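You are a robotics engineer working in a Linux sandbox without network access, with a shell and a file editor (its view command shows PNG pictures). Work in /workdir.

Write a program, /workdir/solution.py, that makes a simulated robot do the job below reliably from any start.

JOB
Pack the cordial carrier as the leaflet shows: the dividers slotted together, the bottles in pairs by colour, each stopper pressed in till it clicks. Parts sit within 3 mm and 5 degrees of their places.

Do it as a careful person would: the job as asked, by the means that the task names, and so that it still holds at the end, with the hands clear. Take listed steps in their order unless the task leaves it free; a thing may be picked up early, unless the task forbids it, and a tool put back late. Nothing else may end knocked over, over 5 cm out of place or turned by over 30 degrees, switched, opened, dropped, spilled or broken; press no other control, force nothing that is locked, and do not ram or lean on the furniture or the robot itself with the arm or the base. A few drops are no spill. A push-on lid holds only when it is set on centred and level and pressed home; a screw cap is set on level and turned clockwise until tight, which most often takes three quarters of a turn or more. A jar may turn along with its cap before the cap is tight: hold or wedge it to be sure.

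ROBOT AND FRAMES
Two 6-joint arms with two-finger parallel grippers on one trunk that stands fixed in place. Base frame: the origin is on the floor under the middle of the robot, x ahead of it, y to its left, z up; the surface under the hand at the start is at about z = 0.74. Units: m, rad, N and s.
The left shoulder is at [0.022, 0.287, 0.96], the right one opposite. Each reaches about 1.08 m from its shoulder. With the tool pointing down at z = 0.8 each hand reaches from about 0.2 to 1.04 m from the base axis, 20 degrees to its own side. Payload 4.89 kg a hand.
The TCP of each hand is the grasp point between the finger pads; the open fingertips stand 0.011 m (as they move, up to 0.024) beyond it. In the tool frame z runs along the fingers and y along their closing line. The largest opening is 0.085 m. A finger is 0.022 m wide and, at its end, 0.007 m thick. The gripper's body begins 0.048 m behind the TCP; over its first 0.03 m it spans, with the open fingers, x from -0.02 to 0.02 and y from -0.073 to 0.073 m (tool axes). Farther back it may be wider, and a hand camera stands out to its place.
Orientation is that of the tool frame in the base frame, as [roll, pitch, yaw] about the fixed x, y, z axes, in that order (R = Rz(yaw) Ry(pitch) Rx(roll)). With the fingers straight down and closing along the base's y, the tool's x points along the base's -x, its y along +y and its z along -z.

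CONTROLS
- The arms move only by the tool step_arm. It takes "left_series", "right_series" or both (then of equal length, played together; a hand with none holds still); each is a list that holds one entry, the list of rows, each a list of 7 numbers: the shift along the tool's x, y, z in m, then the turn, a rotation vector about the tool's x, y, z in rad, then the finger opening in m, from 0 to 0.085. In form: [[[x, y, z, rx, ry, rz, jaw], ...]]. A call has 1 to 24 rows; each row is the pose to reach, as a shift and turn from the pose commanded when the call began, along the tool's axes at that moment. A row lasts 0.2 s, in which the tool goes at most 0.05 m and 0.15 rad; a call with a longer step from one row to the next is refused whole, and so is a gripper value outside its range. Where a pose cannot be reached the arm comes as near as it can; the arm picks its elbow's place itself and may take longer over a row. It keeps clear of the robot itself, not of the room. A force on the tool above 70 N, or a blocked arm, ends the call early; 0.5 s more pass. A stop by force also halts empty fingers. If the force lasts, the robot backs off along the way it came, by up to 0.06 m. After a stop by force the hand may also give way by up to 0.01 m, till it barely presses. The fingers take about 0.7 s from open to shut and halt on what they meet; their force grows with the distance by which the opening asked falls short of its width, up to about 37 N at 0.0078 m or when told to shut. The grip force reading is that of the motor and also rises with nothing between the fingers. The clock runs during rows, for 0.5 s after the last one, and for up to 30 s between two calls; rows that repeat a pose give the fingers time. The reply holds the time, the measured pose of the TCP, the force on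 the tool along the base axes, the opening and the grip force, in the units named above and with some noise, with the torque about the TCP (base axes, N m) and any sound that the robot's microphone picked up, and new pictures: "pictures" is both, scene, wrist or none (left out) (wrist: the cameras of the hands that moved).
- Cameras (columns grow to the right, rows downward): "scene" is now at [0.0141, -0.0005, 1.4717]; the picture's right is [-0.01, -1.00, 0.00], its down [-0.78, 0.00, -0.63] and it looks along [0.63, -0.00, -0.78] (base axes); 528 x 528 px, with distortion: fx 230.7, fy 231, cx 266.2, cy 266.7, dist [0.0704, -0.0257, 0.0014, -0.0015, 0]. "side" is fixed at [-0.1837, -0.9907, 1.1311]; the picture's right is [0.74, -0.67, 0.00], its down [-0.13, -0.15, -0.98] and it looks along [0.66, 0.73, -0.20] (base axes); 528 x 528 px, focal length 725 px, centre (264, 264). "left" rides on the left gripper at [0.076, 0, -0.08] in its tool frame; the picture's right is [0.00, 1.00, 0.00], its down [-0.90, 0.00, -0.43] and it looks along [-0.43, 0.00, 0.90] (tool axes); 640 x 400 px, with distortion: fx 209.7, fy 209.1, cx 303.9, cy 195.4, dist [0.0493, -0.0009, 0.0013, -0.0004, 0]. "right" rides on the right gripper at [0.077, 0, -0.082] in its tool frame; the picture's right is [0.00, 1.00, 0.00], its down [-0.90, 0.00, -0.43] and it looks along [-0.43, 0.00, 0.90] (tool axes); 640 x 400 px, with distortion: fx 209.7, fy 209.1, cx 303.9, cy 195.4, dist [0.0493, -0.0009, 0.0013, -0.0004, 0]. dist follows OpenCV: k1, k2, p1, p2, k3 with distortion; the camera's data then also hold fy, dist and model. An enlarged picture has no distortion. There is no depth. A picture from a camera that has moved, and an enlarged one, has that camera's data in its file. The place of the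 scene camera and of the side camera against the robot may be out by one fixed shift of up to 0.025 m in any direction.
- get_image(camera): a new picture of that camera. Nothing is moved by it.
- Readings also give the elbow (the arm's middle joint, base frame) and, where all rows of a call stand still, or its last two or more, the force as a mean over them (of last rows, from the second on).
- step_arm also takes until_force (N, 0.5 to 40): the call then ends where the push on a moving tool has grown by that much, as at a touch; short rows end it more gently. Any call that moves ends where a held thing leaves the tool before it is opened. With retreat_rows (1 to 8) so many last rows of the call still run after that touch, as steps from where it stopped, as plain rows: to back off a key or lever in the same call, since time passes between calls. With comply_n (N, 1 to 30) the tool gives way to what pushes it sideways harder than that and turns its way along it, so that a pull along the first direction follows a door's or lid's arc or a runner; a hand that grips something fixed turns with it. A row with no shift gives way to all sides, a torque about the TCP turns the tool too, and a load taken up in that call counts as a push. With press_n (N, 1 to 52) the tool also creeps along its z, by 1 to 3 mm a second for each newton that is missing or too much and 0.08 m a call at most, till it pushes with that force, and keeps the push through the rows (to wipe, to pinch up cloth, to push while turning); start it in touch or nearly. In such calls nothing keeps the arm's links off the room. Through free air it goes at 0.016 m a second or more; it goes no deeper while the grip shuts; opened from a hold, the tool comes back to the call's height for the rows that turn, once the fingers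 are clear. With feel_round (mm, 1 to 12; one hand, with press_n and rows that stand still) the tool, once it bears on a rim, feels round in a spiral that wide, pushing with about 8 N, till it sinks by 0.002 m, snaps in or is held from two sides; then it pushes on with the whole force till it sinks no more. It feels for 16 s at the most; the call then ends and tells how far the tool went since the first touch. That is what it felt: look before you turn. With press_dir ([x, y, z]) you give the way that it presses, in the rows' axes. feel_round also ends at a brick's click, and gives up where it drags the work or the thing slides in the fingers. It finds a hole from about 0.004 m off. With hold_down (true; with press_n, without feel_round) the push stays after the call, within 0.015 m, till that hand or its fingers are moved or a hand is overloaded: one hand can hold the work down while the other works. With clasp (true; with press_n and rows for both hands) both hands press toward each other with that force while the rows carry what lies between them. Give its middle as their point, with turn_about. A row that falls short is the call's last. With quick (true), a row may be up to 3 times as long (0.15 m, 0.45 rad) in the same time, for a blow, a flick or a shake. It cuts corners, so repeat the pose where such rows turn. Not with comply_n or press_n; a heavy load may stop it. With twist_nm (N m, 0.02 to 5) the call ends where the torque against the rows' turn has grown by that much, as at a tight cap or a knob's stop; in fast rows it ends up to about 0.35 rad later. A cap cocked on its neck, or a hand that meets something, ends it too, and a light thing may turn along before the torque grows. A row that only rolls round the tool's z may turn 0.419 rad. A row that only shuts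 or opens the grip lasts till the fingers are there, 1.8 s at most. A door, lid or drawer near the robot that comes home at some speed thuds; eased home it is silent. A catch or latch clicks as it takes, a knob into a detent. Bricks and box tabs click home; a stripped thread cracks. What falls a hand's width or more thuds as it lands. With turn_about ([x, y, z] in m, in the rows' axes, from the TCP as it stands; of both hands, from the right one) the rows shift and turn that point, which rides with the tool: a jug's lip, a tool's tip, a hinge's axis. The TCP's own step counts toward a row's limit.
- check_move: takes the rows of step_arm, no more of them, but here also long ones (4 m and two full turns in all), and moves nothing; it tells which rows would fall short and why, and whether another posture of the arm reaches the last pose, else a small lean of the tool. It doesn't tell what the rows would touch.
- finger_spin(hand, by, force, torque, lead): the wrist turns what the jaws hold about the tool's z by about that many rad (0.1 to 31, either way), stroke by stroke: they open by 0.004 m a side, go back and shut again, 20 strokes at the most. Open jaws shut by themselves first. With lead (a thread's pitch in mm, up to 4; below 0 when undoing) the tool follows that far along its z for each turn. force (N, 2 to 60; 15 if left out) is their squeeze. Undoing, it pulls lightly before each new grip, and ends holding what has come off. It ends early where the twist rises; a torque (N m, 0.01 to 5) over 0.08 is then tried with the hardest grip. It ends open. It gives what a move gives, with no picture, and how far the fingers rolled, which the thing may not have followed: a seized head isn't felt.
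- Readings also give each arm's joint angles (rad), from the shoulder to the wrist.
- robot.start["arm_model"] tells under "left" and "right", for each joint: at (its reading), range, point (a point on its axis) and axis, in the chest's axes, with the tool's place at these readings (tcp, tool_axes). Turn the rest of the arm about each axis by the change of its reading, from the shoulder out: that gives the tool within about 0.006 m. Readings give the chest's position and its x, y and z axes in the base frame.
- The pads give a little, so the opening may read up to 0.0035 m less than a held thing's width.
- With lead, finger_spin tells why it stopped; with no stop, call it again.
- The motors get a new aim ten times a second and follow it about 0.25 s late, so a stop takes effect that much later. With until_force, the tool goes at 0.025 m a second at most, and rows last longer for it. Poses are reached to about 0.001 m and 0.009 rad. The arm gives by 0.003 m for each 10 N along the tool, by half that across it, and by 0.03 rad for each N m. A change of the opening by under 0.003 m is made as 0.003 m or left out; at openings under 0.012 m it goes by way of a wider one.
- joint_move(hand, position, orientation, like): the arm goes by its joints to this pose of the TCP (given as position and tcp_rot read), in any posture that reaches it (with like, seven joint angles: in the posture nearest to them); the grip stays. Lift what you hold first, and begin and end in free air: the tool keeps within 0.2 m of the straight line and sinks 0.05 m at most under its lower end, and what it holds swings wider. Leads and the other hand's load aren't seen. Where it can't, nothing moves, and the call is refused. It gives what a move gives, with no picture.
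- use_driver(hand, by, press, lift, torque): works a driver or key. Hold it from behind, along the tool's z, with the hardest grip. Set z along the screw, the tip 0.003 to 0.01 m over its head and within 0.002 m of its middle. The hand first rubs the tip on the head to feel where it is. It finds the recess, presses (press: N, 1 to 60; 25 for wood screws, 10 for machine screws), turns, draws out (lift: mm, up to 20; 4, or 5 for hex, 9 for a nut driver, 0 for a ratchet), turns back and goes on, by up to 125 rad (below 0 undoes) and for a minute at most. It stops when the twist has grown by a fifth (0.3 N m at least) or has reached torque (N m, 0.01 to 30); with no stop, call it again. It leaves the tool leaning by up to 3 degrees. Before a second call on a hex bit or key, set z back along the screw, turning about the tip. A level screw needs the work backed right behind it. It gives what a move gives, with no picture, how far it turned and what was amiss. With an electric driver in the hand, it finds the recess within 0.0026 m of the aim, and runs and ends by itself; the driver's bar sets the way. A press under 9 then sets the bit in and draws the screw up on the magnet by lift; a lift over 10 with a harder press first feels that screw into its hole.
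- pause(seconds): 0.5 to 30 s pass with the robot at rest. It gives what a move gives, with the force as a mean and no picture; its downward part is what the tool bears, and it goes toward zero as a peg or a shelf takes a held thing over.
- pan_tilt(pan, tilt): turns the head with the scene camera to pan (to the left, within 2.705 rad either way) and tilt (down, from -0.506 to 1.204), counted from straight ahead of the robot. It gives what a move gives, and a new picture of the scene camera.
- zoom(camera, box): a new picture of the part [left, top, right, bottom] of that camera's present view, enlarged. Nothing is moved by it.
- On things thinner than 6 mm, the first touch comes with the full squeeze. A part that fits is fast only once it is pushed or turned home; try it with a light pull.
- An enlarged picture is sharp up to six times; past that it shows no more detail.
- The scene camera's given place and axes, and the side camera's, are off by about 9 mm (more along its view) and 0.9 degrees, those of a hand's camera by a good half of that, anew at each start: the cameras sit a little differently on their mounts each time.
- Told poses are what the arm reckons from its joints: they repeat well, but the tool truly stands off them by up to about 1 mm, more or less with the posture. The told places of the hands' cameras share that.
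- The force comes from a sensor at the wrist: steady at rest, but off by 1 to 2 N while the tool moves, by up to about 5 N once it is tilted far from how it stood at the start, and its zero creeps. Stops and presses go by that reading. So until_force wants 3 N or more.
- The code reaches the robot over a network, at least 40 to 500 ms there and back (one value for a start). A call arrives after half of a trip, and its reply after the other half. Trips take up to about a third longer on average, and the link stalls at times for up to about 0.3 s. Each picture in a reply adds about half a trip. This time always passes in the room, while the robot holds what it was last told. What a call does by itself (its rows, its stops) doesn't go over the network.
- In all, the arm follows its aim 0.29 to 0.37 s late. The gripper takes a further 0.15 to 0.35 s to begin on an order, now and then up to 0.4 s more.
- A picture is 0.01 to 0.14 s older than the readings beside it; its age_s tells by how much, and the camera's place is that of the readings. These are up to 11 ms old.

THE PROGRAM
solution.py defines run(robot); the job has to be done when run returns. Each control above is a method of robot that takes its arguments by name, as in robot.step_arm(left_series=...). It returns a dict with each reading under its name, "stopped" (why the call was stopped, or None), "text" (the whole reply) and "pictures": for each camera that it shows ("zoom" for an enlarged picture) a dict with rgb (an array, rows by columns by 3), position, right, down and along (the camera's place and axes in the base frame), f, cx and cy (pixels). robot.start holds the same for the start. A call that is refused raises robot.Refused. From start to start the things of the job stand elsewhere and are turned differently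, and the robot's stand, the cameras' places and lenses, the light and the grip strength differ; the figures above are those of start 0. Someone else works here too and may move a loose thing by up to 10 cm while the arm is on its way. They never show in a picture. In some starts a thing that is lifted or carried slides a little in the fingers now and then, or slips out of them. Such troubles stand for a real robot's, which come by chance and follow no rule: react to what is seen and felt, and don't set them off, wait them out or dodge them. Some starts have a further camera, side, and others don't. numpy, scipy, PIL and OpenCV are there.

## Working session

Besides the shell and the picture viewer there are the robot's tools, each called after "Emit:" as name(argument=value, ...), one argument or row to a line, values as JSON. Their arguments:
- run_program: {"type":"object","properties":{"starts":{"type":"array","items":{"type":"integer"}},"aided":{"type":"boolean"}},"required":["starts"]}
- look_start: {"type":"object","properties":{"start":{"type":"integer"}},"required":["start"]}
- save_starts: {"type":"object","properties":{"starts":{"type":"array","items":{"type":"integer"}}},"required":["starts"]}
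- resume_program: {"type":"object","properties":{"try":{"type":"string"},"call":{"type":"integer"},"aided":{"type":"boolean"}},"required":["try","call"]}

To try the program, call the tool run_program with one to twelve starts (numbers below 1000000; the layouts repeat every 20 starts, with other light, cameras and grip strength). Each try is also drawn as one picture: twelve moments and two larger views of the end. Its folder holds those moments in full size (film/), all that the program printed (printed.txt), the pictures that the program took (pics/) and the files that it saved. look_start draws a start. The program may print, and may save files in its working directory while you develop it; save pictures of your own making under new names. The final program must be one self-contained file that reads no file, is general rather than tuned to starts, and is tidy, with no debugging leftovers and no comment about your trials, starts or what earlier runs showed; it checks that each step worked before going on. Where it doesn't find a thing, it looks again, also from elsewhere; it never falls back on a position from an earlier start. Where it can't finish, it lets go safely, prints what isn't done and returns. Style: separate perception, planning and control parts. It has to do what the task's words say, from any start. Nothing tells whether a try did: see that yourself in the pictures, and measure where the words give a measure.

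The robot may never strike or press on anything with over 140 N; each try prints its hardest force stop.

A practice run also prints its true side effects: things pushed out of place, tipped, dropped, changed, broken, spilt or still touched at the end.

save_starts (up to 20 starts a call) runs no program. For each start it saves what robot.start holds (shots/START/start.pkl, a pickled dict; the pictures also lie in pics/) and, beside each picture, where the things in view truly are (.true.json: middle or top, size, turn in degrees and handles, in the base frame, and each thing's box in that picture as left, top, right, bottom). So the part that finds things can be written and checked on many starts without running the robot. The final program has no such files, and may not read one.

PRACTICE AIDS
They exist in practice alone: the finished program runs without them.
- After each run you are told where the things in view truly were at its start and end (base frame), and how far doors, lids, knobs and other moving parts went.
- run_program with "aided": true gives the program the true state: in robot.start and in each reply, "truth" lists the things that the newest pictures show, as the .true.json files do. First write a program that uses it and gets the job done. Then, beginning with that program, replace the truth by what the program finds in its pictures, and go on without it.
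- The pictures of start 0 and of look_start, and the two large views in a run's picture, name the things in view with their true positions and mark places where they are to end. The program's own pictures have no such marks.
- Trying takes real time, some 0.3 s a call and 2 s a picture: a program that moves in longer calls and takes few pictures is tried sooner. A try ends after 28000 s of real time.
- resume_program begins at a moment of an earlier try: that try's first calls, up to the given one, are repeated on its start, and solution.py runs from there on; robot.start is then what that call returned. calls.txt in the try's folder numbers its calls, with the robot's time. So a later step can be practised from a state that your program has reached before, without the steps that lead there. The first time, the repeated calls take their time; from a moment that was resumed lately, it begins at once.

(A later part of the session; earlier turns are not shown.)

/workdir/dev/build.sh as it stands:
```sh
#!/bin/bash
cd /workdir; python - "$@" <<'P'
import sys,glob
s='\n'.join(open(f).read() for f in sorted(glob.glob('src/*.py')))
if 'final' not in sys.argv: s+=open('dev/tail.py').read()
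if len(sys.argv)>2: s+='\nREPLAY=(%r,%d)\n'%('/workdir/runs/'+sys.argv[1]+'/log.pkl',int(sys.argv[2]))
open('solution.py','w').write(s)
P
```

Emit:
run_program(
  starts=[100,101,102,103,104,105,106,107,108,109,110,111],
)

```text
start 100: the program ran to its end; ended at 1067 s after 597 calls; force stops 0; side effects: none; picture: runs/026_start100/film.png
truly, at the start (base frame, m): short divider middle [0.64, -0.2, 0.782], turned 0.0 degrees; short divider middle [0.64, -0.26, 0.782], turned 0.0 degrees; handle divider middle [0.775, -0.28, 0.818], turned -90.0 degrees; elderflower gift bottle middle [0.615, 0.31, 0.81], turned 12.0 degrees; elderflower gift bottle middle [0.61, 0.12, 0.81], turned -90.0 degrees; rosehip gift bottle middle [0.59, 0.198, 0.81], turned 168.0 degrees; rosehip gift bottle middle [0.699, 0.22, 0.81], turned -19.0 degrees; sloe gift bottle middle [0.693, 0.335, 0.81], turned 82.0 degrees; sloe gift bottle middle [0.709, 0.112, 0.81], turned 87.0 degrees; cork stopper middle [0.513, -0.39, 0.754], turned 98.0 degrees; cork stopper middle [0.541, -0.336, 0.765], turned -96.0 degrees; cork stopper middle [0.64, -0.399, 0.769], turned -90.0 degrees; cork stopper middle [0.64, -0.341, 0.769], turned -90.0 degrees; cork stopper middle [0.698, -0.399, 0.769], turned -90.0 degrees; cork stopper middle [0.673, -0.3, 0.765], turned 100.0 degrees; bottle carrier middle [0.67, -0.045, 0.786], turned -90.0 degrees
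truly, at the end (base frame, m): short divider middle [0.671, -0.015, 0.79], turned 1.0 degrees; short divider middle [0.671, -0.071, 0.79], turned 1.0 degrees; handle divider middle [0.671, -0.043, 0.826], turned -89.0 degrees; elderflower gift bottle middle [0.698, 0.015, 0.818], turned -4.0 degrees; elderflower gift bottle middle [0.641, 0.012, 0.818], turned -100.0 degrees; rosehip gift bottle middle [0.699, -0.043, 0.818], turned 156.0 degrees; rosehip gift bottle middle [0.642, -0.044, 0.818], turned -30.0 degrees; sloe gift bottle middle [0.644, -0.101, 0.818], turned 53.0 degrees; sloe gift bottle middle [0.699, -0.098, 0.818], turned 74.0 degrees; cork stopper middle [0.699, -0.043, 0.877], turned 111.0 degrees; cork stopper middle [0.698, 0.015, 0.877], turned -63.0 degrees; cork stopper middle [0.644, -0.101, 0.877], turned -58.0 degrees; cork stopper middle [0.641, 0.012, 0.877], turned -57.0 degrees; cork stopper middle [0.642, -0.044, 0.877], turned -60.0 degrees; cork stopper middle [0.699, -0.098, 0.877], turned 173.0 degrees
The carrier is packed.

start 101: the program ran to its end; ended at 1202 s after 646 calls; force stops 0; side effects: none; picture: runs/026_start101/film.png
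truly, at the start (base frame, m): short divider middle [0.79, -0.2, 0.782], turned 0.0 degrees; short divider middle [0.79, -0.26, 0.782], turned 0.0 degrees; handle divider middle [0.925, -0.28, 0.818], turned -90.0 degrees; elderflower gift bottle middle [0.741, 0.351, 0.81], turned 94.0 degrees; elderflower gift bottle middle [0.76, 0.12, 0.81], turned -90.0 degrees; rosehip gift bottle middle [0.765, 0.188, 0.81], turned 162.0 degrees; rosehip gift bottle middle [0.892, 0.196, 0.81], turned -24.0 degrees; sloe gift bottle middle [0.85, 0.348, 0.81], turned -167.0 degrees; sloe gift bottle middle [0.87, 0.12, 0.81], turned -90.0 degrees; cork stopper middle [0.646, -0.417, 0.754], turned -41.0 degrees; cork stopper middle [0.676, -0.344, 0.754], turned 141.0 degrees; cork stopper middle [0.79, -0.399, 0.769], turned -90.0 degrees; cork stopper middle [0.79, -0.341, 0.769], turned -90.0 degrees; cork stopper middle [0.826, -0.438, 0.765], turned -174.0 degrees; cork stopper middle [0.898, -0.358, 0.763], turned -89.0 degrees; bottle carrier middle [0.82, -0.045, 0.786], turned -90.0 degrees
truly, at the end (base frame, m): short divider middle [0.821, -0.016, 0.79], turned 0.0 degrees; short divider middle [0.822, -0.072, 0.79], turned 0.0 degrees; handle divider middle [0.821, -0.043, 0.826], turned -90.0 degrees; elderflower gift bottle middle [0.793, 0.013, 0.818], turned 65.0 degrees; elderflower gift bottle middle [0.849, 0.011, 0.818], turned -92.0 degrees; rosehip gift bottle middle [0.793, -0.044, 0.818], turned 148.0 degrees; rosehip gift bottle middle [0.848, -0.044, 0.818], turned -37.0 degrees; sloe gift bottle middle [0.849, -0.099, 0.818], turned 163.0 degrees; sloe gift bottle middle [0.793, -0.1, 0.818], turned -103.0 degrees; cork stopper middle [0.849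, 0.011, 0.877], turned -11.0 degrees; cork stopper middle [0.848, -0.044, 0.877], turned 144.0 degrees; cork stopper middle [0.793, 0.013, 0.877], turned -62.0 degrees; cork stopper middle [0.793, -0.044, 0.877], turned -74.0 degrees; cork stopper middle [0.849, -0.099, 0.877], turned -116.0 degrees; cork stopper middle [0.793, -0.1, 0.877], turned -140.0 degrees
The carrier is packed.

start 102: the program ran to its end; ended at 2008 s after 938 calls; force stops 0; side effects: none; picture: runs/026_start102/film.png
truly, at the start (base frame, m): short divider middle [0.69, -0.2, 0.782], turned 0.0 degrees; short divider middle [0.69, -0.26, 0.782], turned 0.0 degrees; handle divider middle [0.825, -0.28, 0.818], turned -90.0 degrees; elderflower gift bottle middle [0.671, 0.318, 0.81], turned -69.0 degrees; elderflower gift bottle middle [0.645, 0.134, 0.81], turned -99.0 degrees; rosehip gift bottle middle [0.66, 0.205, 0.81], turned -90.0 degrees; rosehip gift bottle middle [0.735, 0.215, 0.81], turned -47.0 degrees; sloe gift bottle middle [0.77, 0.29, 0.81], turned -90.0 degrees; sloe gift bottle middle [0.77, 0.12, 0.81], turned -90.0 degrees; cork stopper middle [0.563, -0.426, 0.754], turned -65.0 degrees; cork stopper middle [0.641, -0.305, 0.765], turned 150.0 degrees; cork stopper middle [0.696, -0.492, 0.754], turned 124.0 degrees; cork stopper middle [0.69, -0.341, 0.769], turned -90.0 degrees; cork stopper middle [0.798, -0.396, 0.763], turned 88.0 degrees; cork stopper middle [0.748, -0.341, 0.769], turned -90.0 degrees; bottle carrier middle [0.72, -0.045, 0.786], turned -90.0 degrees
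truly, at the end (base frame, m): short divider middle [0.72, -0.018, 0.79], turned 0.0 degrees; short divider middle [0.72, -0.073, 0.79], turned 0.0 degrees; handle divider middle [0.721, -0.045, 0.826], turned -90.0 degrees; elderflower gift bottle middle [0.749, 0.013, 0.818], turned -88.0 degrees; elderflower gift bottle middle [0.693, 0.011, 0.818], turned -113.0 degrees; rosehip gift bottle middle [0.749, -0.044, 0.818], turned -112.0 degrees; rosehip gift bottle middle [0.693, -0.045, 0.818], turned -68.0 degrees; sloe gift bottle middle [0.693, -0.102, 0.818], turned -120.0 degrees; sloe gift bottle middle [0.749, -0.101, 0.818], turned -106.0 degrees; cork stopper middle [0.693, -0.102, 0.877], turned 177.0 degrees; cork stopper middle [0.749, 0.013, 0.877], turned -108.0 degrees; cork stopper middle [0.77, -0.186, 0.765], turned 158.0 degrees; cork stopper middle [0.749, -0.101, 0.877], turned -73.0 degrees; cork stopper middle [0.693, -0.045, 0.877], turned -176.0 degrees; cork stopper middle [0.749, -0.044, 0.877], turned -75.0 degrees
Not done: stopper of the near yellow bottle

start 103: the program ran to its end; ended at 1299 s after 597 calls; force stops 0; side effects: none; picture: runs/026_start103/film.png
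truly, at the start (base frame, m): short divider middle [0.59, -0.1, 0.782], turned 0.0 degrees; short divider middle [0.59, -0.16, 0.782], turned 0.0 degrees; handle divider middle [0.725, -0.18, 0.818], turned -90.0 degrees; elderflower gift bottle middle [0.559, 0.438, 0.81], turned 22.0 degrees; elderflower gift bottle middle [0.553, 0.239, 0.81], turned -78.0 degrees; rosehip gift bottle middle [0.544, 0.321, 0.81], turned -179.0 degrees; rosehip gift bottle middle [0.654, 0.306, 0.81], turned 22.0 degrees; sloe gift bottle middle [0.67, 0.39, 0.81], turned -90.0 degrees; sloe gift bottle middle [0.67, 0.22, 0.81], turned -90.0 degrees; cork stopper middle [0.532, -0.328, 0.765], turned 18.0 degrees; cork stopper middle [0.45, -0.228, 0.754], turned 3.0 degrees; cork stopper middle [0.614, -0.388, 0.752], turned -55.0 degrees; cork stopper middle [0.58, -0.204, 0.765], turned 124.0 degrees; cork stopper middle [0.654, -0.335, 0.765], turned -5.0 degrees; cork stopper middle [0.66, -0.196, 0.765], turned 12.0 degrees; bottle carrier middle [0.62, 0.055, 0.786], turned -90.0 degrees
truly, at the end (base frame, m): short divider middle [0.619, 0.083, 0.79], turned 0.0 degrees; short divider middle [0.619, 0.028, 0.79], turned 0.0 degrees; handle divider middle [0.619, 0.055, 0.826], turned -90.0 degrees; elderflower gift bottle middle [0.647, 0.112, 0.818], turned -8.0 degrees; elderflower gift bottle middle [0.592, 0.111, 0.818], turned -97.0 degrees; rosehip gift bottle middle [0.59, 0.056, 0.818], turned 150.0 degrees; rosehip gift bottle middle [0.646, 0.056, 0.818], turned 7.0 degrees; sloe gift bottle middle [0.59, 0.0, 0.818], turned -116.0 degrees; sloe gift bottle middle [0.646, -0.001, 0.818], turned -104.0 degrees; cork stopper middle [0.59, 0.056, 0.877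], turned 109.0 degrees; cork stopper middle [0.647, 0.112, 0.877], turned 29.0 degrees; cork stopper middle [0.59, 0.0, 0.877], turned 77.0 degrees; cork stopper middle [0.592, 0.111, 0.877], turned -176.0 degrees; cork stopper middle [0.646, 0.056, 0.877], turned 71.0 degrees; cork stopper middle [0.646, -0.001, 0.877], turned -48.0 degrees
The carrier is packed.

start 104: the program ran to its end; ended at 1100 s after 691 calls; force stops 0; side effects: none; picture: runs/026_start104/film.png
truly, at the start (base frame, m): short divider middle [0.59, -0.25, 0.782], turned 0.0 degrees; short divider middle [0.59, -0.31, 0.782], turned 0.0 degrees; handle divider middle [0.725, -0.33, 0.818], turned -90.0 degrees; elderflower gift bottle middle [0.578, 0.297, 0.81], turned -58.0 degrees; elderflower gift bottle middle [0.56, 0.07, 0.81], turned -90.0 degrees; rosehip gift bottle middle [0.56, 0.155, 0.81], turned -90.0 degrees; rosehip gift bottle middle [0.654, 0.198, 0.81], turned 30.0 degrees; sloe gift bottle middle [0.667, 0.38, 0.763], turned -180.0 degrees; sloe gift bottle middle [0.683, 0.105, 0.81], turned -45.0 degrees; cork stopper middle [0.455, -0.447, 0.754], turned -180.0 degrees; cork stopper middle [0.498, -0.347, 0.765], turned -101.0 degrees; cork stopper middle [0.583, -0.491, 0.765], turned 165.0 degrees; cork stopper middle [0.627, -0.349, 0.765], turned 65.0 degrees; cork stopper middle [0.642, -0.504, 0.754], turned 26.0 degrees; cork stopper middle [0.686, -0.392, 0.765], turned -139.0 degrees; bottle carrier middle [0.62, -0.095, 0.786], turned -90.0 degrees
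truly, at the end (base frame, m): short divider middle [0.62, -0.066, 0.79], turned 0.0 degrees; short divider middle [0.621, -0.121, 0.79], turned 0.0 degrees; handle divider middle [0.621, -0.094, 0.826], turned -89.0 degrees; elderflower gift bottle middle [0.649, -0.038, 0.818], turned -86.0 degrees; elderflower gift bottle middle [0.591, -0.039, 0.818], turned -98.0 degrees; rosehip gift bottle middle [0.649, -0.094, 0.818], turned -112.0 degrees; rosehip gift bottle middle [0.593, -0.093, 0.818], turned 20.0 degrees; sloe gift bottle middle [0.594, -0.15, 0.818], turned 36.0 degrees; sloe gift bottle middle [0.649, -0.15, 0.818], turned -61.0 degrees; cork stopper middle [0.649, -0.038, 0.877], turned -132.0 degrees; cork stopper middle [0.649, -0.094, 0.877], turned -71.0 degrees; cork stopper middle [0.591, -0.039, 0.877], turned -132.0 degrees; cork stopper middle [0.594, -0.15, 0.877], turned 130.0 degrees; cork stopper middle [0.593, -0.094, 0.877], turned 56.0 degrees; cork stopper middle [0.649, -0.15, 0.877], turned -147.0 degrees
near yellow bottle: the yellow bottle slipped out of the fingers
far red bottle: the red bottle slipped out of the fingers
The carrier is packed.

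start 105: the program ran to its end; ended at 1151 s after 639 calls; force stops 0; side effects: none; picture: runs/026_start105/film.png
truly, at the start (base frame, m): short divider middle [0.69, -0.15, 0.782], turned 0.0 degrees; short divider middle [0.69, -0.21, 0.782], turned 0.0 degrees; handle divider middle [0.825, -0.23, 0.818], turned -90.0 degrees; elderflower gift bottle middle [0.66, 0.34, 0.81], turned -90.0 degrees; elderflower gift bottle middle [0.637, 0.166, 0.81], turned -113.0 degrees; rosehip gift bottle middle [0.66, 0.255, 0.81], turned -90.0 degrees; rosehip gift bottle middle [0.806, 0.238, 0.81], turned 38.0 degrees; sloe gift bottle middle [0.8, 0.343, 0.81], turned -90.0 degrees; sloe gift bottle middle [0.77, 0.17, 0.81], turned -90.0 degrees; cork stopper middle [0.56, -0.38, 0.754], turned 48.0 degrees; cork stopper middle [0.577, -0.296, 0.751], turned -112.0 degrees; cork stopper middle [0.694, -0.38, 0.765], turned 50.0 degrees; cork stopper middle [0.69, -0.291, 0.769], turned -90.0 degrees; cork stopper middle [0.702, -0.448, 0.751], turned 36.0 degrees; cork stopper middle [0.744, -0.244, 0.763], turned 4.0 degrees; bottle carrier middle [0.72, 0.005, 0.786], turned -90.0 degrees
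truly, at the end (base frame, m): short divider middle [0.721, 0.035, 0.79], turned 0.0 degrees; short divider middle [0.721, -0.021, 0.79], turned 0.0 degrees; handle divider middle [0.721, 0.007, 0.826], turned -90.0 degrees; elderflower gift bottle middle [0.748, 0.063, 0.818], turned -107.0 degrees; elderflower gift bottle middle [0.691, 0.064, 0.818], turned -127.0 degrees; rosehip gift bottle middle [0.693, 0.006, 0.818], turned -105.0 degrees; rosehip gift bottle middle [0.749, 0.007, 0.818], turned 22.0 degrees; sloe gift bottle middle [0.692, -0.05, 0.818], turned -111.0 degrees; sloe gift bottle middle [0.75, -0.049, 0.818], turned -105.0 degrees; cork stopper middle [0.748, 0.063, 0.877], turned 80.0 degrees; cork stopper middle [0.692, -0.05, 0.877], turned 130.0 degrees; cork stopper middle [0.749, 0.007, 0.877], turned 122.0 degrees; cork stopper middle [0.75, -0.049, 0.877], turned -74.0 degrees; cork stopper middle [0.691, 0.064, 0.877], turned -68.0 degrees; cork stopper middle [0.693, 0.006, 0.877], turned -72.0 degrees
The carrier is packed.

start 106: the program ran to its end; ended at 1162 s after 591 calls; force stops 0; side effects: none; picture: runs/026_start106/film.png
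truly, at the start (base frame, m): short divider middle [0.64, -0.15, 0.782], turned 0.0 degrees; short divider middle [0.64, -0.21, 0.782], turned 0.0 degrees; handle divider middle [0.775, -0.23, 0.818], turned -90.0 degrees; elderflower gift bottle middle [0.627, 0.358, 0.81], turned -11.0 degrees; elderflower gift bottle middle [0.61, 0.17, 0.81], turned -90.0 degrees; rosehip gift bottle middle [0.61, 0.255, 0.81], turned -90.0 degrees; rosehip gift bottle middle [0.744, 0.261, 0.81], turned 11.0 degrees; sloe gift bottle middle [0.737, 0.357, 0.81], turned 89.0 degrees; sloe gift bottle middle [0.749, 0.157, 0.81], turned 26.0 degrees; cork stopper middle [0.525, -0.383, 0.754], turned -114.0 degrees; cork stopper middle [0.512, -0.261, 0.754], turned -158.0 degrees; cork stopper middle [0.648, -0.394, 0.765], turned -45.0 degrees; cork stopper middle [0.675, -0.259, 0.765], turned -91.0 degrees; cork stopper middle [0.728, -0.36, 0.765], turned -123.0 degrees; cork stopper middle [0.736, -0.286, 0.765], turned 47.0 degrees; bottle carrier middle [0.67, 0.005, 0.786], turned -90.0 degrees
truly, at the end (base frame, m): short divider middle [0.669, 0.034, 0.79], turned 0.0 degrees; short divider middle [0.669, -0.022, 0.79], turned 0.0 degrees; handle divider middle [0.668, 0.006, 0.826], turned -90.0 degrees; elderflower gift bottle middle [0.641, 0.062, 0.818], turned -38.0 degrees; elderflower gift bottle middle [0.697, 0.062, 0.818], turned -91.0 degrees; rosehip gift bottle middle [0.697, 0.006, 0.818], turned -114.0 degrees; rosehip gift bottle middle [0.641, 0.007, 0.818], turned -4.0 degrees; sloe gift bottle middle [0.642, -0.05, 0.818], turned 67.0 degrees; sloe gift bottle middle [0.697, -0.049, 0.818], turned 12.0 degrees; cork stopper middle [0.641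, 0.007, 0.877], turned -105.0 degrees; cork stopper middle [0.697, 0.062, 0.877], turned -129.0 degrees; cork stopper middle [0.641, 0.062, 0.877], turned 11.0 degrees; cork stopper middle [0.642, -0.05, 0.877], turned -15.0 degrees; cork stopper middle [0.697, 0.006, 0.877], turned -99.0 degrees; cork stopper middle [0.697, -0.049, 0.877], turned 58.0 degrees
The carrier is packed.

start 107: the program ran to its end; ended at 978 s after 625 calls; force stops 0; side effects: none; picture: runs/026_start107/film.png
truly, at the start (base frame, m): short divider middle [0.64, -0.2, 0.782], turned 0.0 degrees; short divider middle [0.64, -0.26, 0.782], turned 0.0 degrees; handle divider middle [0.775, -0.28, 0.818], turned -90.0 degrees; elderflower gift bottle middle [0.61, 0.29, 0.81], turned -90.0 degrees; elderflower gift bottle middle [0.61, 0.12, 0.81], turned -90.0 degrees; rosehip gift bottle middle [0.61, 0.205, 0.81], turned -90.0 degrees; rosehip gift bottle middle [0.72, 0.205, 0.81], turned -90.0 degrees; sloe gift bottle middle [0.699, 0.354, 0.81], turned 73.0 degrees; sloe gift bottle middle [0.735, 0.127, 0.81], turned -33.0 degrees; cork stopper middle [0.551, -0.425, 0.765], turned 147.0 degrees; cork stopper middle [0.515, -0.296, 0.754], turned 60.0 degrees; cork stopper middle [0.64, -0.399, 0.769], turned -90.0 degrees; cork stopper middle [0.64, -0.341, 0.769], turned -90.0 degrees; cork stopper middle [0.722, -0.432, 0.765], turned -118.0 degrees; cork stopper middle [0.698, -0.341, 0.769], turned -90.0 degrees; bottle carrier middle [0.67, -0.045, 0.786], turned -90.0 degrees
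truly, at the end (base frame, m): short divider middle [0.67, -0.017, 0.79], turned 0.0 degrees; short divider middle [0.671, -0.073, 0.79], turned 0.0 degrees; handle divider middle [0.671, -0.045, 0.826], turned -90.0 degrees; elderflower gift bottle middle [0.644, 0.012, 0.818], turned -118.0 degrees; elderflower gift bottle middle [0.697, 0.013, 0.818], turned -85.0 degrees; rosehip gift bottle middle [0.642, -0.044, 0.818], turned -107.0 degrees; rosehip gift bottle middle [0.698, -0.044, 0.818], turned -106.0 degrees; sloe gift bottle middle [0.643, -0.1, 0.818], turned 45.0 degrees; sloe gift bottle middle [0.699, -0.099, 0.818], turned -50.0 degrees; cork stopper middle [0.699, -0.099, 0.877], turned 119.0 degrees; cork stopper middle [0.697, 0.013, 0.877], turned 90.0 degrees; cork stopper middle [0.644, 0.012, 0.877], turned -58.0 degrees; cork stopper middle [0.642, -0.044, 0.877], turned -59.0 degrees; cork stopper middle [0.698, -0.044, 0.877], turned -74.0 degrees; cork stopper middle [0.643, -0.1, 0.877], turned -74.0 degrees
The carrier is packed.

start 108: the program ran to its end; ended at 1047 s after 598 calls; force stops 0; side effects: none; picture: runs/026_start108/film.png
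truly, at the start (base frame, m): short divider middle [0.59, -0.05, 0.782], turned 0.0 degrees; short divider middle [0.59, -0.11, 0.782], turned 0.0 degrees; handle divider middle [0.725, -0.13, 0.818], turned -90.0 degrees; elderflower gift bottle middle [0.572, 0.433, 0.81], turned 163.0 degrees; elderflower gift bottle middle [0.543, 0.293, 0.81], turned -6.0 degrees; rosehip gift bottle middle [0.56, 0.355, 0.81], turned -90.0 degrees; rosehip gift bottle middle [0.683, 0.37, 0.81], turned 2.0 degrees; sloe gift bottle middle [0.652, 0.473, 0.81], turned 75.0 degrees; sloe gift bottle middle [0.695, 0.261, 0.81], turned 151.0 degrees; cork stopper middle [0.473, -0.242, 0.754], turned 76.0 degrees; cork stopper middle [0.541, -0.143, 0.763], turned -180.0 degrees; cork stopper middle [0.59, -0.249, 0.769], turned -90.0 degrees; cork stopper middle [0.597, -0.147, 0.765], turned 83.0 degrees; cork stopper middle [0.653, -0.28, 0.765], turned -15.0 degrees; cork stopper middle [0.648, -0.191, 0.769], turned -90.0 degrees; bottle carrier middle [0.62, 0.105, 0.786], turned -90.0 degrees
truly, at the end (base frame, m): short divider middle [0.621, 0.134, 0.79], turned 0.0 degrees; short divider middle [0.621, 0.078, 0.79], turned 0.0 degrees; handle divider middle [0.621, 0.105, 0.826], turned -90.0 degrees; elderflower gift bottle middle [0.649, 0.162, 0.818], turned 132.0 degrees; elderflower gift bottle middle [0.592, 0.163, 0.818], turned -22.0 degrees; rosehip gift bottle middle [0.649, 0.106, 0.818], turned -115.0 degrees; rosehip gift bottle middle [0.592, 0.105, 0.818], turned -29.0 degrees; sloe gift bottle middle [0.592, 0.049, 0.818], turned 43.0 degrees; sloe gift bottle middle [0.649, 0.048, 0.818], turned 138.0 degrees; cork stopper middle [0.649, 0.162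, 0.877], turned 121.0 degrees; cork stopper middle [0.592, 0.049, 0.877], turned 115.0 degrees; cork stopper middle [0.592, 0.105, 0.877], turned -61.0 degrees; cork stopper middle [0.649, 0.106, 0.877], turned 23.0 degrees; cork stopper middle [0.649, 0.048, 0.877], turned 44.0 degrees; cork stopper middle [0.592, 0.163, 0.877], turned -61.0 degrees
The carrier is packed.

start 109: the program ran to its end; ended at 1130 s after 642 calls; force stops 0; side effects: none; picture: runs/026_start109/film.png
truly, at the start (base frame, m): short divider middle [0.74, -0.1, 0.782], turned 0.0 degrees; short divider middle [0.74, -0.16, 0.782], turned 0.0 degrees; handle divider middle [0.875, -0.18, 0.818], turned -90.0 degrees; elderflower gift bottle middle [0.694, 0.391, 0.81], turned -130.0 degrees; elderflower gift bottle middle [0.71, 0.22, 0.81], turned -90.0 degrees; rosehip gift bottle middle [0.71, 0.305, 0.81], turned -90.0 degrees; rosehip gift bottle middle [0.86, 0.293, 0.81], turned 73.0 degrees; sloe gift bottle middle [0.79, 0.407, 0.81], turned -93.0 degrees; sloe gift bottle middle [0.834, 0.202, 0.81], turned -62.0 degrees; cork stopper middle [0.63, -0.288, 0.755], turned 77.0 degrees; cork stopper middle [0.629, -0.232, 0.754], turned -139.0 degrees; cork stopper middle [0.74, -0.299, 0.769], turned -90.0 degrees; cork stopper middle [0.74, -0.241, 0.769], turned -90.0 degrees; cork stopper middle [0.844, -0.334, 0.765], turned 121.0 degrees; cork stopper middle [0.798, -0.241, 0.769], turned -90.0 degrees; bottle carrier middle [0.77, 0.055, 0.786], turned -90.0 degrees
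truly, at the end (base frame, m): short divider middle [0.77, 0.083, 0.79], turned 0.0 degrees; short divider middle [0.77, 0.027, 0.79], turned 0.0 degrees; handle divider middle [0.771, 0.055, 0.826], turned -90.0 degrees; elderflower gift bottle middle [0.743, 0.11, 0.818], turned -157.0 degrees; elderflower gift bottle middle [0.798, 0.11, 0.818], turned -93.0 degrees; rosehip gift bottle middle [0.742, 0.054, 0.818], turned -104.0 degrees; rosehip gift bottle middle [0.799, 0.056, 0.818], turned 58.0 degrees; sloe gift bottle middle [0.799, -0.002, 0.818], turned -126.0 degrees; sloe gift bottle middle [0.742, -0.001, 0.818], turned -74.0 degrees; cork stopper middle [0.742, -0.001, 0.877], turned -114.0 degrees; cork stopper middle [0.799, 0.056, 0.877], turned -139.0 degrees; cork stopper middle [0.742, 0.054, 0.877], turned -64.0 degrees; cork stopper middle [0.743, 0.11, 0.877], turned -74.0 degrees; cork stopper middle [0.798, 0.11, 0.877], turned 148.0 degrees; cork stopper middle [0.799, -0.002, 0.877], turned -76.0 degrees
stopper of the far yellow bottle: the stopper is no longer where it was
The carrier is packed.

start 110: the program ran to its end; ended at 995 s after 581 calls; force stops 0; side effects: none; picture: runs/026_start110/film.png
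truly, at the start (base frame, m): short divider middle [0.69, -0.1, 0.782], turned 0.0 degrees; short divider middle [0.69, -0.16, 0.782], turned 0.0 degrees; handle divider middle [0.825, -0.18, 0.818], turned -90.0 degrees; elderflower gift bottle middle [0.644, 0.454, 0.81], turned -176.0 degrees; elderflower gift bottle middle [0.669, 0.231, 0.81], turned -9.0 degrees; rosehip gift bottle middle [0.66, 0.305, 0.81], turned -90.0 degrees; rosehip gift bottle middle [0.77, 0.305, 0.81], turned -90.0 degrees; sloe gift bottle middle [0.755, 0.431, 0.81], turned -67.0 degrees; sloe gift bottle middle [0.748, 0.205, 0.81], turned 127.0 degrees; cork stopper middle [0.536, -0.298, 0.754], turned -128.0 degrees; cork stopper middle [0.64, -0.201, 0.765], turned -110.0 degrees; cork stopper middle [0.683, -0.336, 0.765], turned -118.0 degrees; cork stopper middle [0.69, -0.241, 0.769], turned -90.0 degrees; cork stopper middle [0.748, -0.299, 0.769], turned -90.0 degrees; cork stopper middle [0.748, -0.241, 0.769], turned -90.0 degrees; bottle carrier middle [0.72, 0.055, 0.786], turned -90.0 degrees
truly, at the end (base frame, m): short divider middle [0.721, 0.083, 0.79], turned 0.0 degrees; short divider middle [0.721, 0.027, 0.79], turned 0.0 degrees; handle divider middle [0.721, 0.055, 0.826], turned -90.0 degrees; elderflower gift bottle middle [0.748, 0.111, 0.818], turned 158.0 degrees; elderflower gift bottle middle [0.692, 0.112, 0.818], turned -23.0 degrees; rosehip gift bottle middle [0.692, 0.056, 0.818], turned -108.0 degrees; rosehip gift bottle middle [0.748, 0.055, 0.818], turned -112.0 degrees; sloe gift bottle middle [0.691, -0.001, 0.818], turned -97.0 degrees; sloe gift bottle middle [0.747, -0.001, 0.818], turned 112.0 degrees; cork stopper middle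 [0.748, 0.111, 0.877], turned -98.0 degrees; cork stopper middle [0.747, -0.001, 0.877], turned -63.0 degrees; cork stopper middle [0.748, 0.055, 0.877], turned -56.0 degrees; cork stopper middle [0.691, -0.001, 0.877], turned -76.0 degrees; cork stopper middle [0.692, 0.112, 0.877], turned -61.0 degrees; cork stopper middle [0.692, 0.056, 0.877], turned -79.0 degrees
The carrier is packed.

start 111: the program ran to its end; ended at 1263 s after 633 calls; force stops 0; side effects: none; picture: runs/026_start111/film.png
truly, at the start (base frame, m): short divider middle [0.74, -0.25, 0.782], turned 0.0 degrees; short divider middle [0.74, -0.31, 0.782], turned 0.0 degrees; handle divider middle [0.875, -0.33, 0.818], turned -90.0 degrees; elderflower gift bottle middle [0.729, 0.253, 0.81], turned 45.0 degrees; elderflower gift bottle middle [0.711, 0.047, 0.81], turned -107.0 degrees; rosehip gift bottle middle [0.715, 0.143, 0.81], turned -145.0 degrees; rosehip gift bottle middle [0.816, 0.141, 0.81], turned 147.0 degrees; sloe gift bottle middle [0.849, 0.236, 0.81], turned -94.0 degrees; sloe gift bottle middle [0.82, 0.07, 0.81], turned -90.0 degrees; cork stopper middle [0.605, -0.473, 0.754], turned -62.0 degrees; cork stopper middle [0.625, -0.379, 0.754], turned 71.0 degrees; cork stopper middle [0.74, -0.449, 0.769], turned -90.0 degrees; cork stopper middle [0.74, -0.391, 0.769], turned -90.0 degrees; cork stopper middle [0.779, -0.504, 0.754], turned 37.0 degrees; cork stopper middle [0.798, -0.391, 0.769], turned -90.0 degrees; bottle carrier middle [0.77, -0.095, 0.786], turned -90.0 degrees
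truly, at the end (base frame, m): short divider middle [0.771, -0.065, 0.79], turned 0.0 degrees; short divider middle [0.771, -0.122, 0.79], turned 0.0 degrees; handle divider middle [0.77, -0.093, 0.826], turned -90.0 degrees; elderflower gift bottle middle [0.798, -0.037, 0.818], turned 29.0 degrees; elderflower gift bottle middle [0.743, -0.039, 0.818], turned -118.0 degrees; rosehip gift bottle middle [0.743, -0.094, 0.818], turned -159.0 degrees; rosehip gift bottle middle [0.799, -0.095, 0.818], turned 133.0 degrees; sloe gift bottle middle [0.743, -0.152, 0.818], turned -124.0 degrees; sloe gift bottle middle [0.8, -0.15, 0.818], turned -105.0 degrees; cork stopper middle [0.798, -0.037, 0.877], turned -19.0 degrees; cork stopper middle [0.799, -0.095, 0.877], turned 83.0 degrees; cork stopper middle [0.743, -0.152, 0.877], turned -64.0 degrees; cork stopper middle [0.743, -0.094, 0.877], turned -65.0 degrees; cork stopper middle [0.8, -0.15, 0.877], turned 66.0 degrees; cork stopper middle [0.743, -0.039, 0.877], turned -61.0 degrees
The carrier is packed.
```

View /workdir/runs/026_start102/film.png

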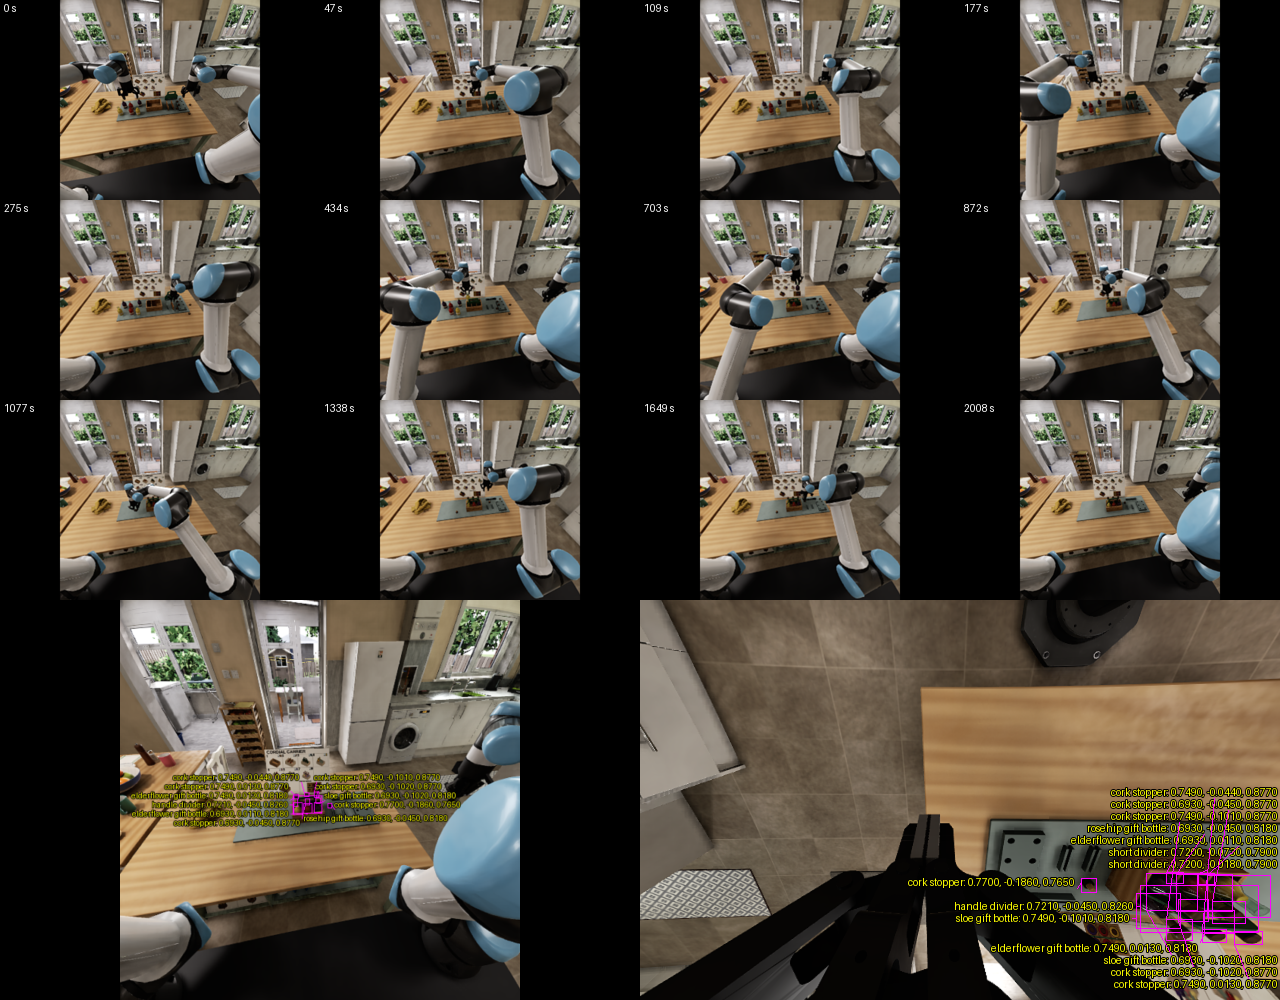

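```bash
cd /workdir && bash dev/build.sh && cat dev/tail.py | head -120
```

```text
# ======================= development tail (recording) =======================
import pickle as _pk, time as _time, traceback as _tb, functools as _ft, os as _os
_LOG = []; _T = [None]; _F = [None]; _NOW = [0.0]
def say(*a):
    if _F[0] is None: _F[0] = open('log.txt', 'w')
    print('%d %.0f' % (len(_LOG), _NOW[0]), *a, file=_F[0], flush=True)
def _pack(r):
    r = dict(r)
    if r.get('pictures'): r['pictures'] = {k: {**p, 'rgb': cv2.imencode('.png', np.ascontiguousarray(p['rgb']))[1]} for k, p in r['pictures'].items()}
    return r
def _unpack(r):
    r = dict(r)
    if r.get('pictures'): r['pictures'] = {k: {**p, 'rgb': cv2.imdecode(p['rgb'], 1)} for k, p in r['pictures'].items()}
    return r
class _End(BaseException): pass
class _Proxy:
    def __init__(s, robot, old=None, upto=None):
        s.r = robot; s.old = old; s.upto = upto
        s.Refused = robot.Refused if robot else type('Refused', (Exception,), {})
        s.start = _unpack(old[0][2]) if old else robot.start
        _LOG.append(('start', {}, _pack(s.start))); s.note(s.start)
    def note(s, r):
        t = r.get('truth'); t = t['things'] if isinstance(t, dict) else t
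        if t: _T[0] = t
        _NOW[0] = r.get('time', _NOW[0])
    def __getattr__(s, name):
        def call(**kw):
            n = len(_LOG)
            if s.old and n <= (s.upto or len(s.old) - 1):
                if s.old[n][0] != name: say('DIVERGED', name, s.old[n][0]); raise _End
                r = _unpack(s.old[n][2])
            elif s.r is None: raise _End
            else: r = getattr(s.r, name)(**kw)
            _LOG.append((name, kw, _pack(r))); s.note(r)
            ex = [x[:130] for x in r['text'].split('\n') if x.startswith('heard')]
            st = r.get('stopped')
            if ex or (st and 'as much as was asked' not in st): say('EVENT', ex, st and st[:130])
            return r
        return call
_KN = {'short': SHORT, 'handle': HANDLE, 'elder': ELDERFLOWER, 'rose': ROSEHIP, 'sloe': SLOE, 'cork': STOPPER, 'bottle carrier': CARRIER}
def _r(v, n=1): return str(np.round(np.asarray(v, float), n).tolist()).replace(' ', '')
def _err(t):
    c = transform(t.pose, [0, 0, t.kind.height / 2])
    X = [x for x in _T[0] or [] if any(x['name'].startswith(k) and v is t.kind for k, v in _KN.items())]
    s = '%s %.2f %s t%.0f' % (t.kind.name[:6], t.score, _r(c * 1000), tilt(t.pose) / DEG)
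    if X:
        x = min(X, key=lambda x: length(np.array(x['centre']) - c)); s += ' ERR%s T%s' % (_r((c - x['centre']) * 1000), x.get('tilt'))
    return s
def _wrap(owner, name, after):
    f = getattr(owner, name) if owner else globals()[name]
    @_ft.wraps(f)
    def g(*a, **k):
        t0 = _time.process_time(); r = f(*a, **k); m = after(r, *a, **k); dt = _time.process_time() - t0
        if m: say(name, m, '(%.0fs)' % dt if dt > 3 else '')
        return r
    setattr(owner, name, g) if owner else globals().__setitem__(name, g)
_ang = lambda p: _r(angles(p) / DEG, 0)
_wrap(None, 'find_mat', lambda r, *a: '%.2f %s %s' % (r.score, _r(r.pose[:3, 3] * 1000), _ang(r.pose)))
_wrap(None, 'find_carrier', lambda r, *a: _err(r) + _ang(r.pose))
_wrap(None, 'search', lambda r, k, *a: k.name + ' ' + ' '.join('%.2f' % t.score for t in r))
_wrap(None, 'find_again', lambda r, t, v, *a: not _IN[0] and _err(r) + ' moved' + _r((r.middle - t.middle) * 1000) + ' fill %.2f' % fill(r, v))
_wrap(None, 'find_in_hand', lambda r, t, h, *a: _err(r) + ' slid' + _r((r.middle - t.middle) @ h[:3, :3] * 1000) + _r(angles(inverse(h) @ r.pose @ inverse(t.pose) @ h) / DEG))
_wrap(None, 'plan_step', lambda p, l, w, s: s.name + (' NONE' if not p else ' %s%s %s>%s cost %.1f' % (p.side, '' if p.seat else ' DETOUR', _ang(p.start @ p.grasp.pose), _ang(p.goal @ p.grasp.pose), p.cost)))
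_wrap(Scout, 'calibrate', lambda r, s, side, first: '%s %s %s mount %s drift %s mat %s' % (side, _err(s.world.carrier), _r(angles(s.world.carrier.pose) / DEG), _r(s.crew.arms[side].camera.mount[:3, 3] * 1000), _r(s.crew.arms[side].camera.drift * 1000), _r(s.world.mat.pose[:3, 3] * 1000)))
_wrap(Scout, 'check_carrier', lambda r, s, a: ('' if r else 'UNSEEN ') + _err(s.world.carrier) + _r(angles(s.world.carrier.pose)[:1] / DEG))
_wrap(Scout, 'survey', lambda r, s, side, *a: side + ' ' + str(dict(Counter(t.kind.name[:6] for t in s.world.loose))) + ' clutter %d' % len(s.world.clutter[side]))
def _mouth(r, s, arm, seat):
    if not r: return 'UNSEEN'
    t = s.world.thing_in(seat); X = _T[0] or []; c = [x for x in X if x['name'].startswith('bottle carrier')]; b = [x for x in X if 'gift' in x['name']]
    m = '%s off%s' % (seat.name[:9].replace(' ', '_'), _r((s.world.packed[seat] - seat.pose)[:2, 3] * 1000))
    if c and b: m += ' true' + _r(((np.array(min(b, key=lambda x: length(x['centre'] - t.middle))['centre']) - c[0]['centre']) - seat.pose[:3, 3])[:2] * 1000)
    return m + (' held' if arm.load else ' free')
_wrap(Scout, 'check_mouth', _mouth)
_wrap(Packer, 'lower', lambda r, s, arm, hand, d: '%s %s' % (r, _r((arm.pose - hand)[:3, 3] * 1000)))
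_wrap(Arm, 'feel', lambda r, a, g, f, *x: f > 10 and '%s %s F%s' % (r, f, a.link.readings[a.name + '_contact_force']))
_rec = recognise; _IN = [0]
def recognise(kind, spot, levels, views, reach, hiding=()):
    _IN[0] = 1; r = _rec(kind, spot, levels, views, reach, hiding); _IN[0] = 0
    if isinstance(views, tuple): say('examine', _err(r))
    return r
_CASES = []; _DEPTH = [0]
def _plain(x):
    if isinstance(x, View):
        k = x.__dict__.get('_png')
        if k is None: k = x._png = cv2.imencode('.png', x.rgb)[1]
        return ('V', k, x.focal, x.centre, x.told, dict(vars(x.camera)), _plain(x.fingers))
    if isinstance(x, Solid): return ('S', x.corners)
    if isinstance(x, Kind): return ('K', x.name)
    if isinstance(x, Thing): return ('T', x.kind.name, x.pose, x.score)
    if isinstance(x, World): return ('W', _plain(x.mat), _plain(x.carrier), _plain(x.loose), {s.name: p for s, p in x.packed.items()}, {k: _plain(v) for k, v in x.clutter.items()})
    if isinstance(x, Seat): return ('E', x.name)
    if isinstance(x, (list, tuple)): return [_plain(y) for y in x]
    if isinstance(x, dict): return None
    return x
def _keep(name, f):
    def g(*a, **k):
        if not _DEPTH[0]: _CASES.append(dict(f=name, n=len(_LOG), args=_plain(a), truth=_T[0]))
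        _DEPTH[0] += 1
        try: return f(*a, **k)
        finally: _DEPTH[0] -= 1
    return g
for _n in 'recognise find_again find_in_hand search find_clutter find_carrier plan_step refine'.split(): globals()[_n] = _keep(_n, globals()[_n])
_print = print
def print(*a, **k):
    if 'file' not in k: say('PRINT', *a)
    _print(*a, **k)
_run = run
REPLAY = None
def run(robot):
    old = _pk.load(open(REPLAY[0], 'rb')) if REPLAY else None
    t0 = _time.process_time()
    try: _run(_Proxy(robot, old, REPLAY and REPLAY[1]))
    except _End: pass
    except Exception: say(_tb.format_exc()); _print(_tb.format_exc()[-600:])
    finally:
        say('cpu %.0f' % (_time.process_time() - t0))
        if robot: _pk.dump(_LOG, open('log.pkl', 'wb')); _pk.dump(_CASES, open('cases.pkl', 'wb'))
```

Emit:
run_program(
  starts=[102],
  aided=true,
)

```text
start 102: the program ran to its end; ended at 1950 s after 923 calls; force stops 0; side effects: none; picture: runs/027_start102/film.png
truly, at the start (base frame, m): short divider middle [0.69, -0.2, 0.782], turned 0.0 degrees; short divider middle [0.69, -0.26, 0.782], turned 0.0 degrees; handle divider middle [0.825, -0.28, 0.818], turned -90.0 degrees; elderflower gift bottle middle [0.671, 0.318, 0.81], turned -69.0 degrees; elderflower gift bottle middle [0.645, 0.134, 0.81], turned -99.0 degrees; rosehip gift bottle middle [0.66, 0.205, 0.81], turned -90.0 degrees; rosehip gift bottle middle [0.735, 0.215, 0.81], turned -47.0 degrees; sloe gift bottle middle [0.77, 0.29, 0.81], turned -90.0 degrees; sloe gift bottle middle [0.77, 0.12, 0.81], turned -90.0 degrees; cork stopper middle [0.563, -0.426, 0.754], turned -65.0 degrees; cork stopper middle [0.641, -0.305, 0.765], turned 150.0 degrees; cork stopper middle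 [0.696, -0.492, 0.754], turned 124.0 degrees; cork stopper middle [0.69, -0.341, 0.769], turned -90.0 degrees; cork stopper middle [0.798, -0.396, 0.763], turned 88.0 degrees; cork stopper middle [0.748, -0.341, 0.769], turned -90.0 degrees; bottle carrier middle [0.72, -0.045, 0.786], turned -90.0 degrees
truly, at the end (base frame, m): short divider middle [0.719, -0.017, 0.79], turned 0.0 degrees; short divider middle [0.719, -0.073, 0.79], turned 0.0 degrees; handle divider middle [0.719, -0.044, 0.826], turned -90.0 degrees; elderflower gift bottle middle [0.748, 0.012, 0.818], turned -86.0 degrees; elderflower gift bottle middle [0.691, 0.012, 0.818], turned -111.0 degrees; rosehip gift bottle middle [0.747, -0.045, 0.818], turned -113.0 degrees; rosehip gift bottle middle [0.692, -0.044, 0.818], turned -69.0 degrees; sloe gift bottle middle [0.691, -0.101, 0.818], turned -119.0 degrees; sloe gift bottle middle [0.747, -0.1, 0.818], turned -106.0 degrees; cork stopper middle [0.692, -0.044, 0.877], turned 162.0 degrees; cork stopper middle [0.748, 0.012, 0.877], turned 174.0 degrees; cork stopper middle [0.691, -0.101, 0.877], turned -49.0 degrees; cork stopper middle [0.747, -0.1, 0.877], turned -75.0 degrees; cork stopper middle [0.691, 0.012, 0.877], turned 180.0 degrees; cork stopper middle [0.747, -0.045, 0.877], turned -76.0 degrees
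stopper of the far yellow bottle: the stopper is no longer where it was
The carrier is packed.
```

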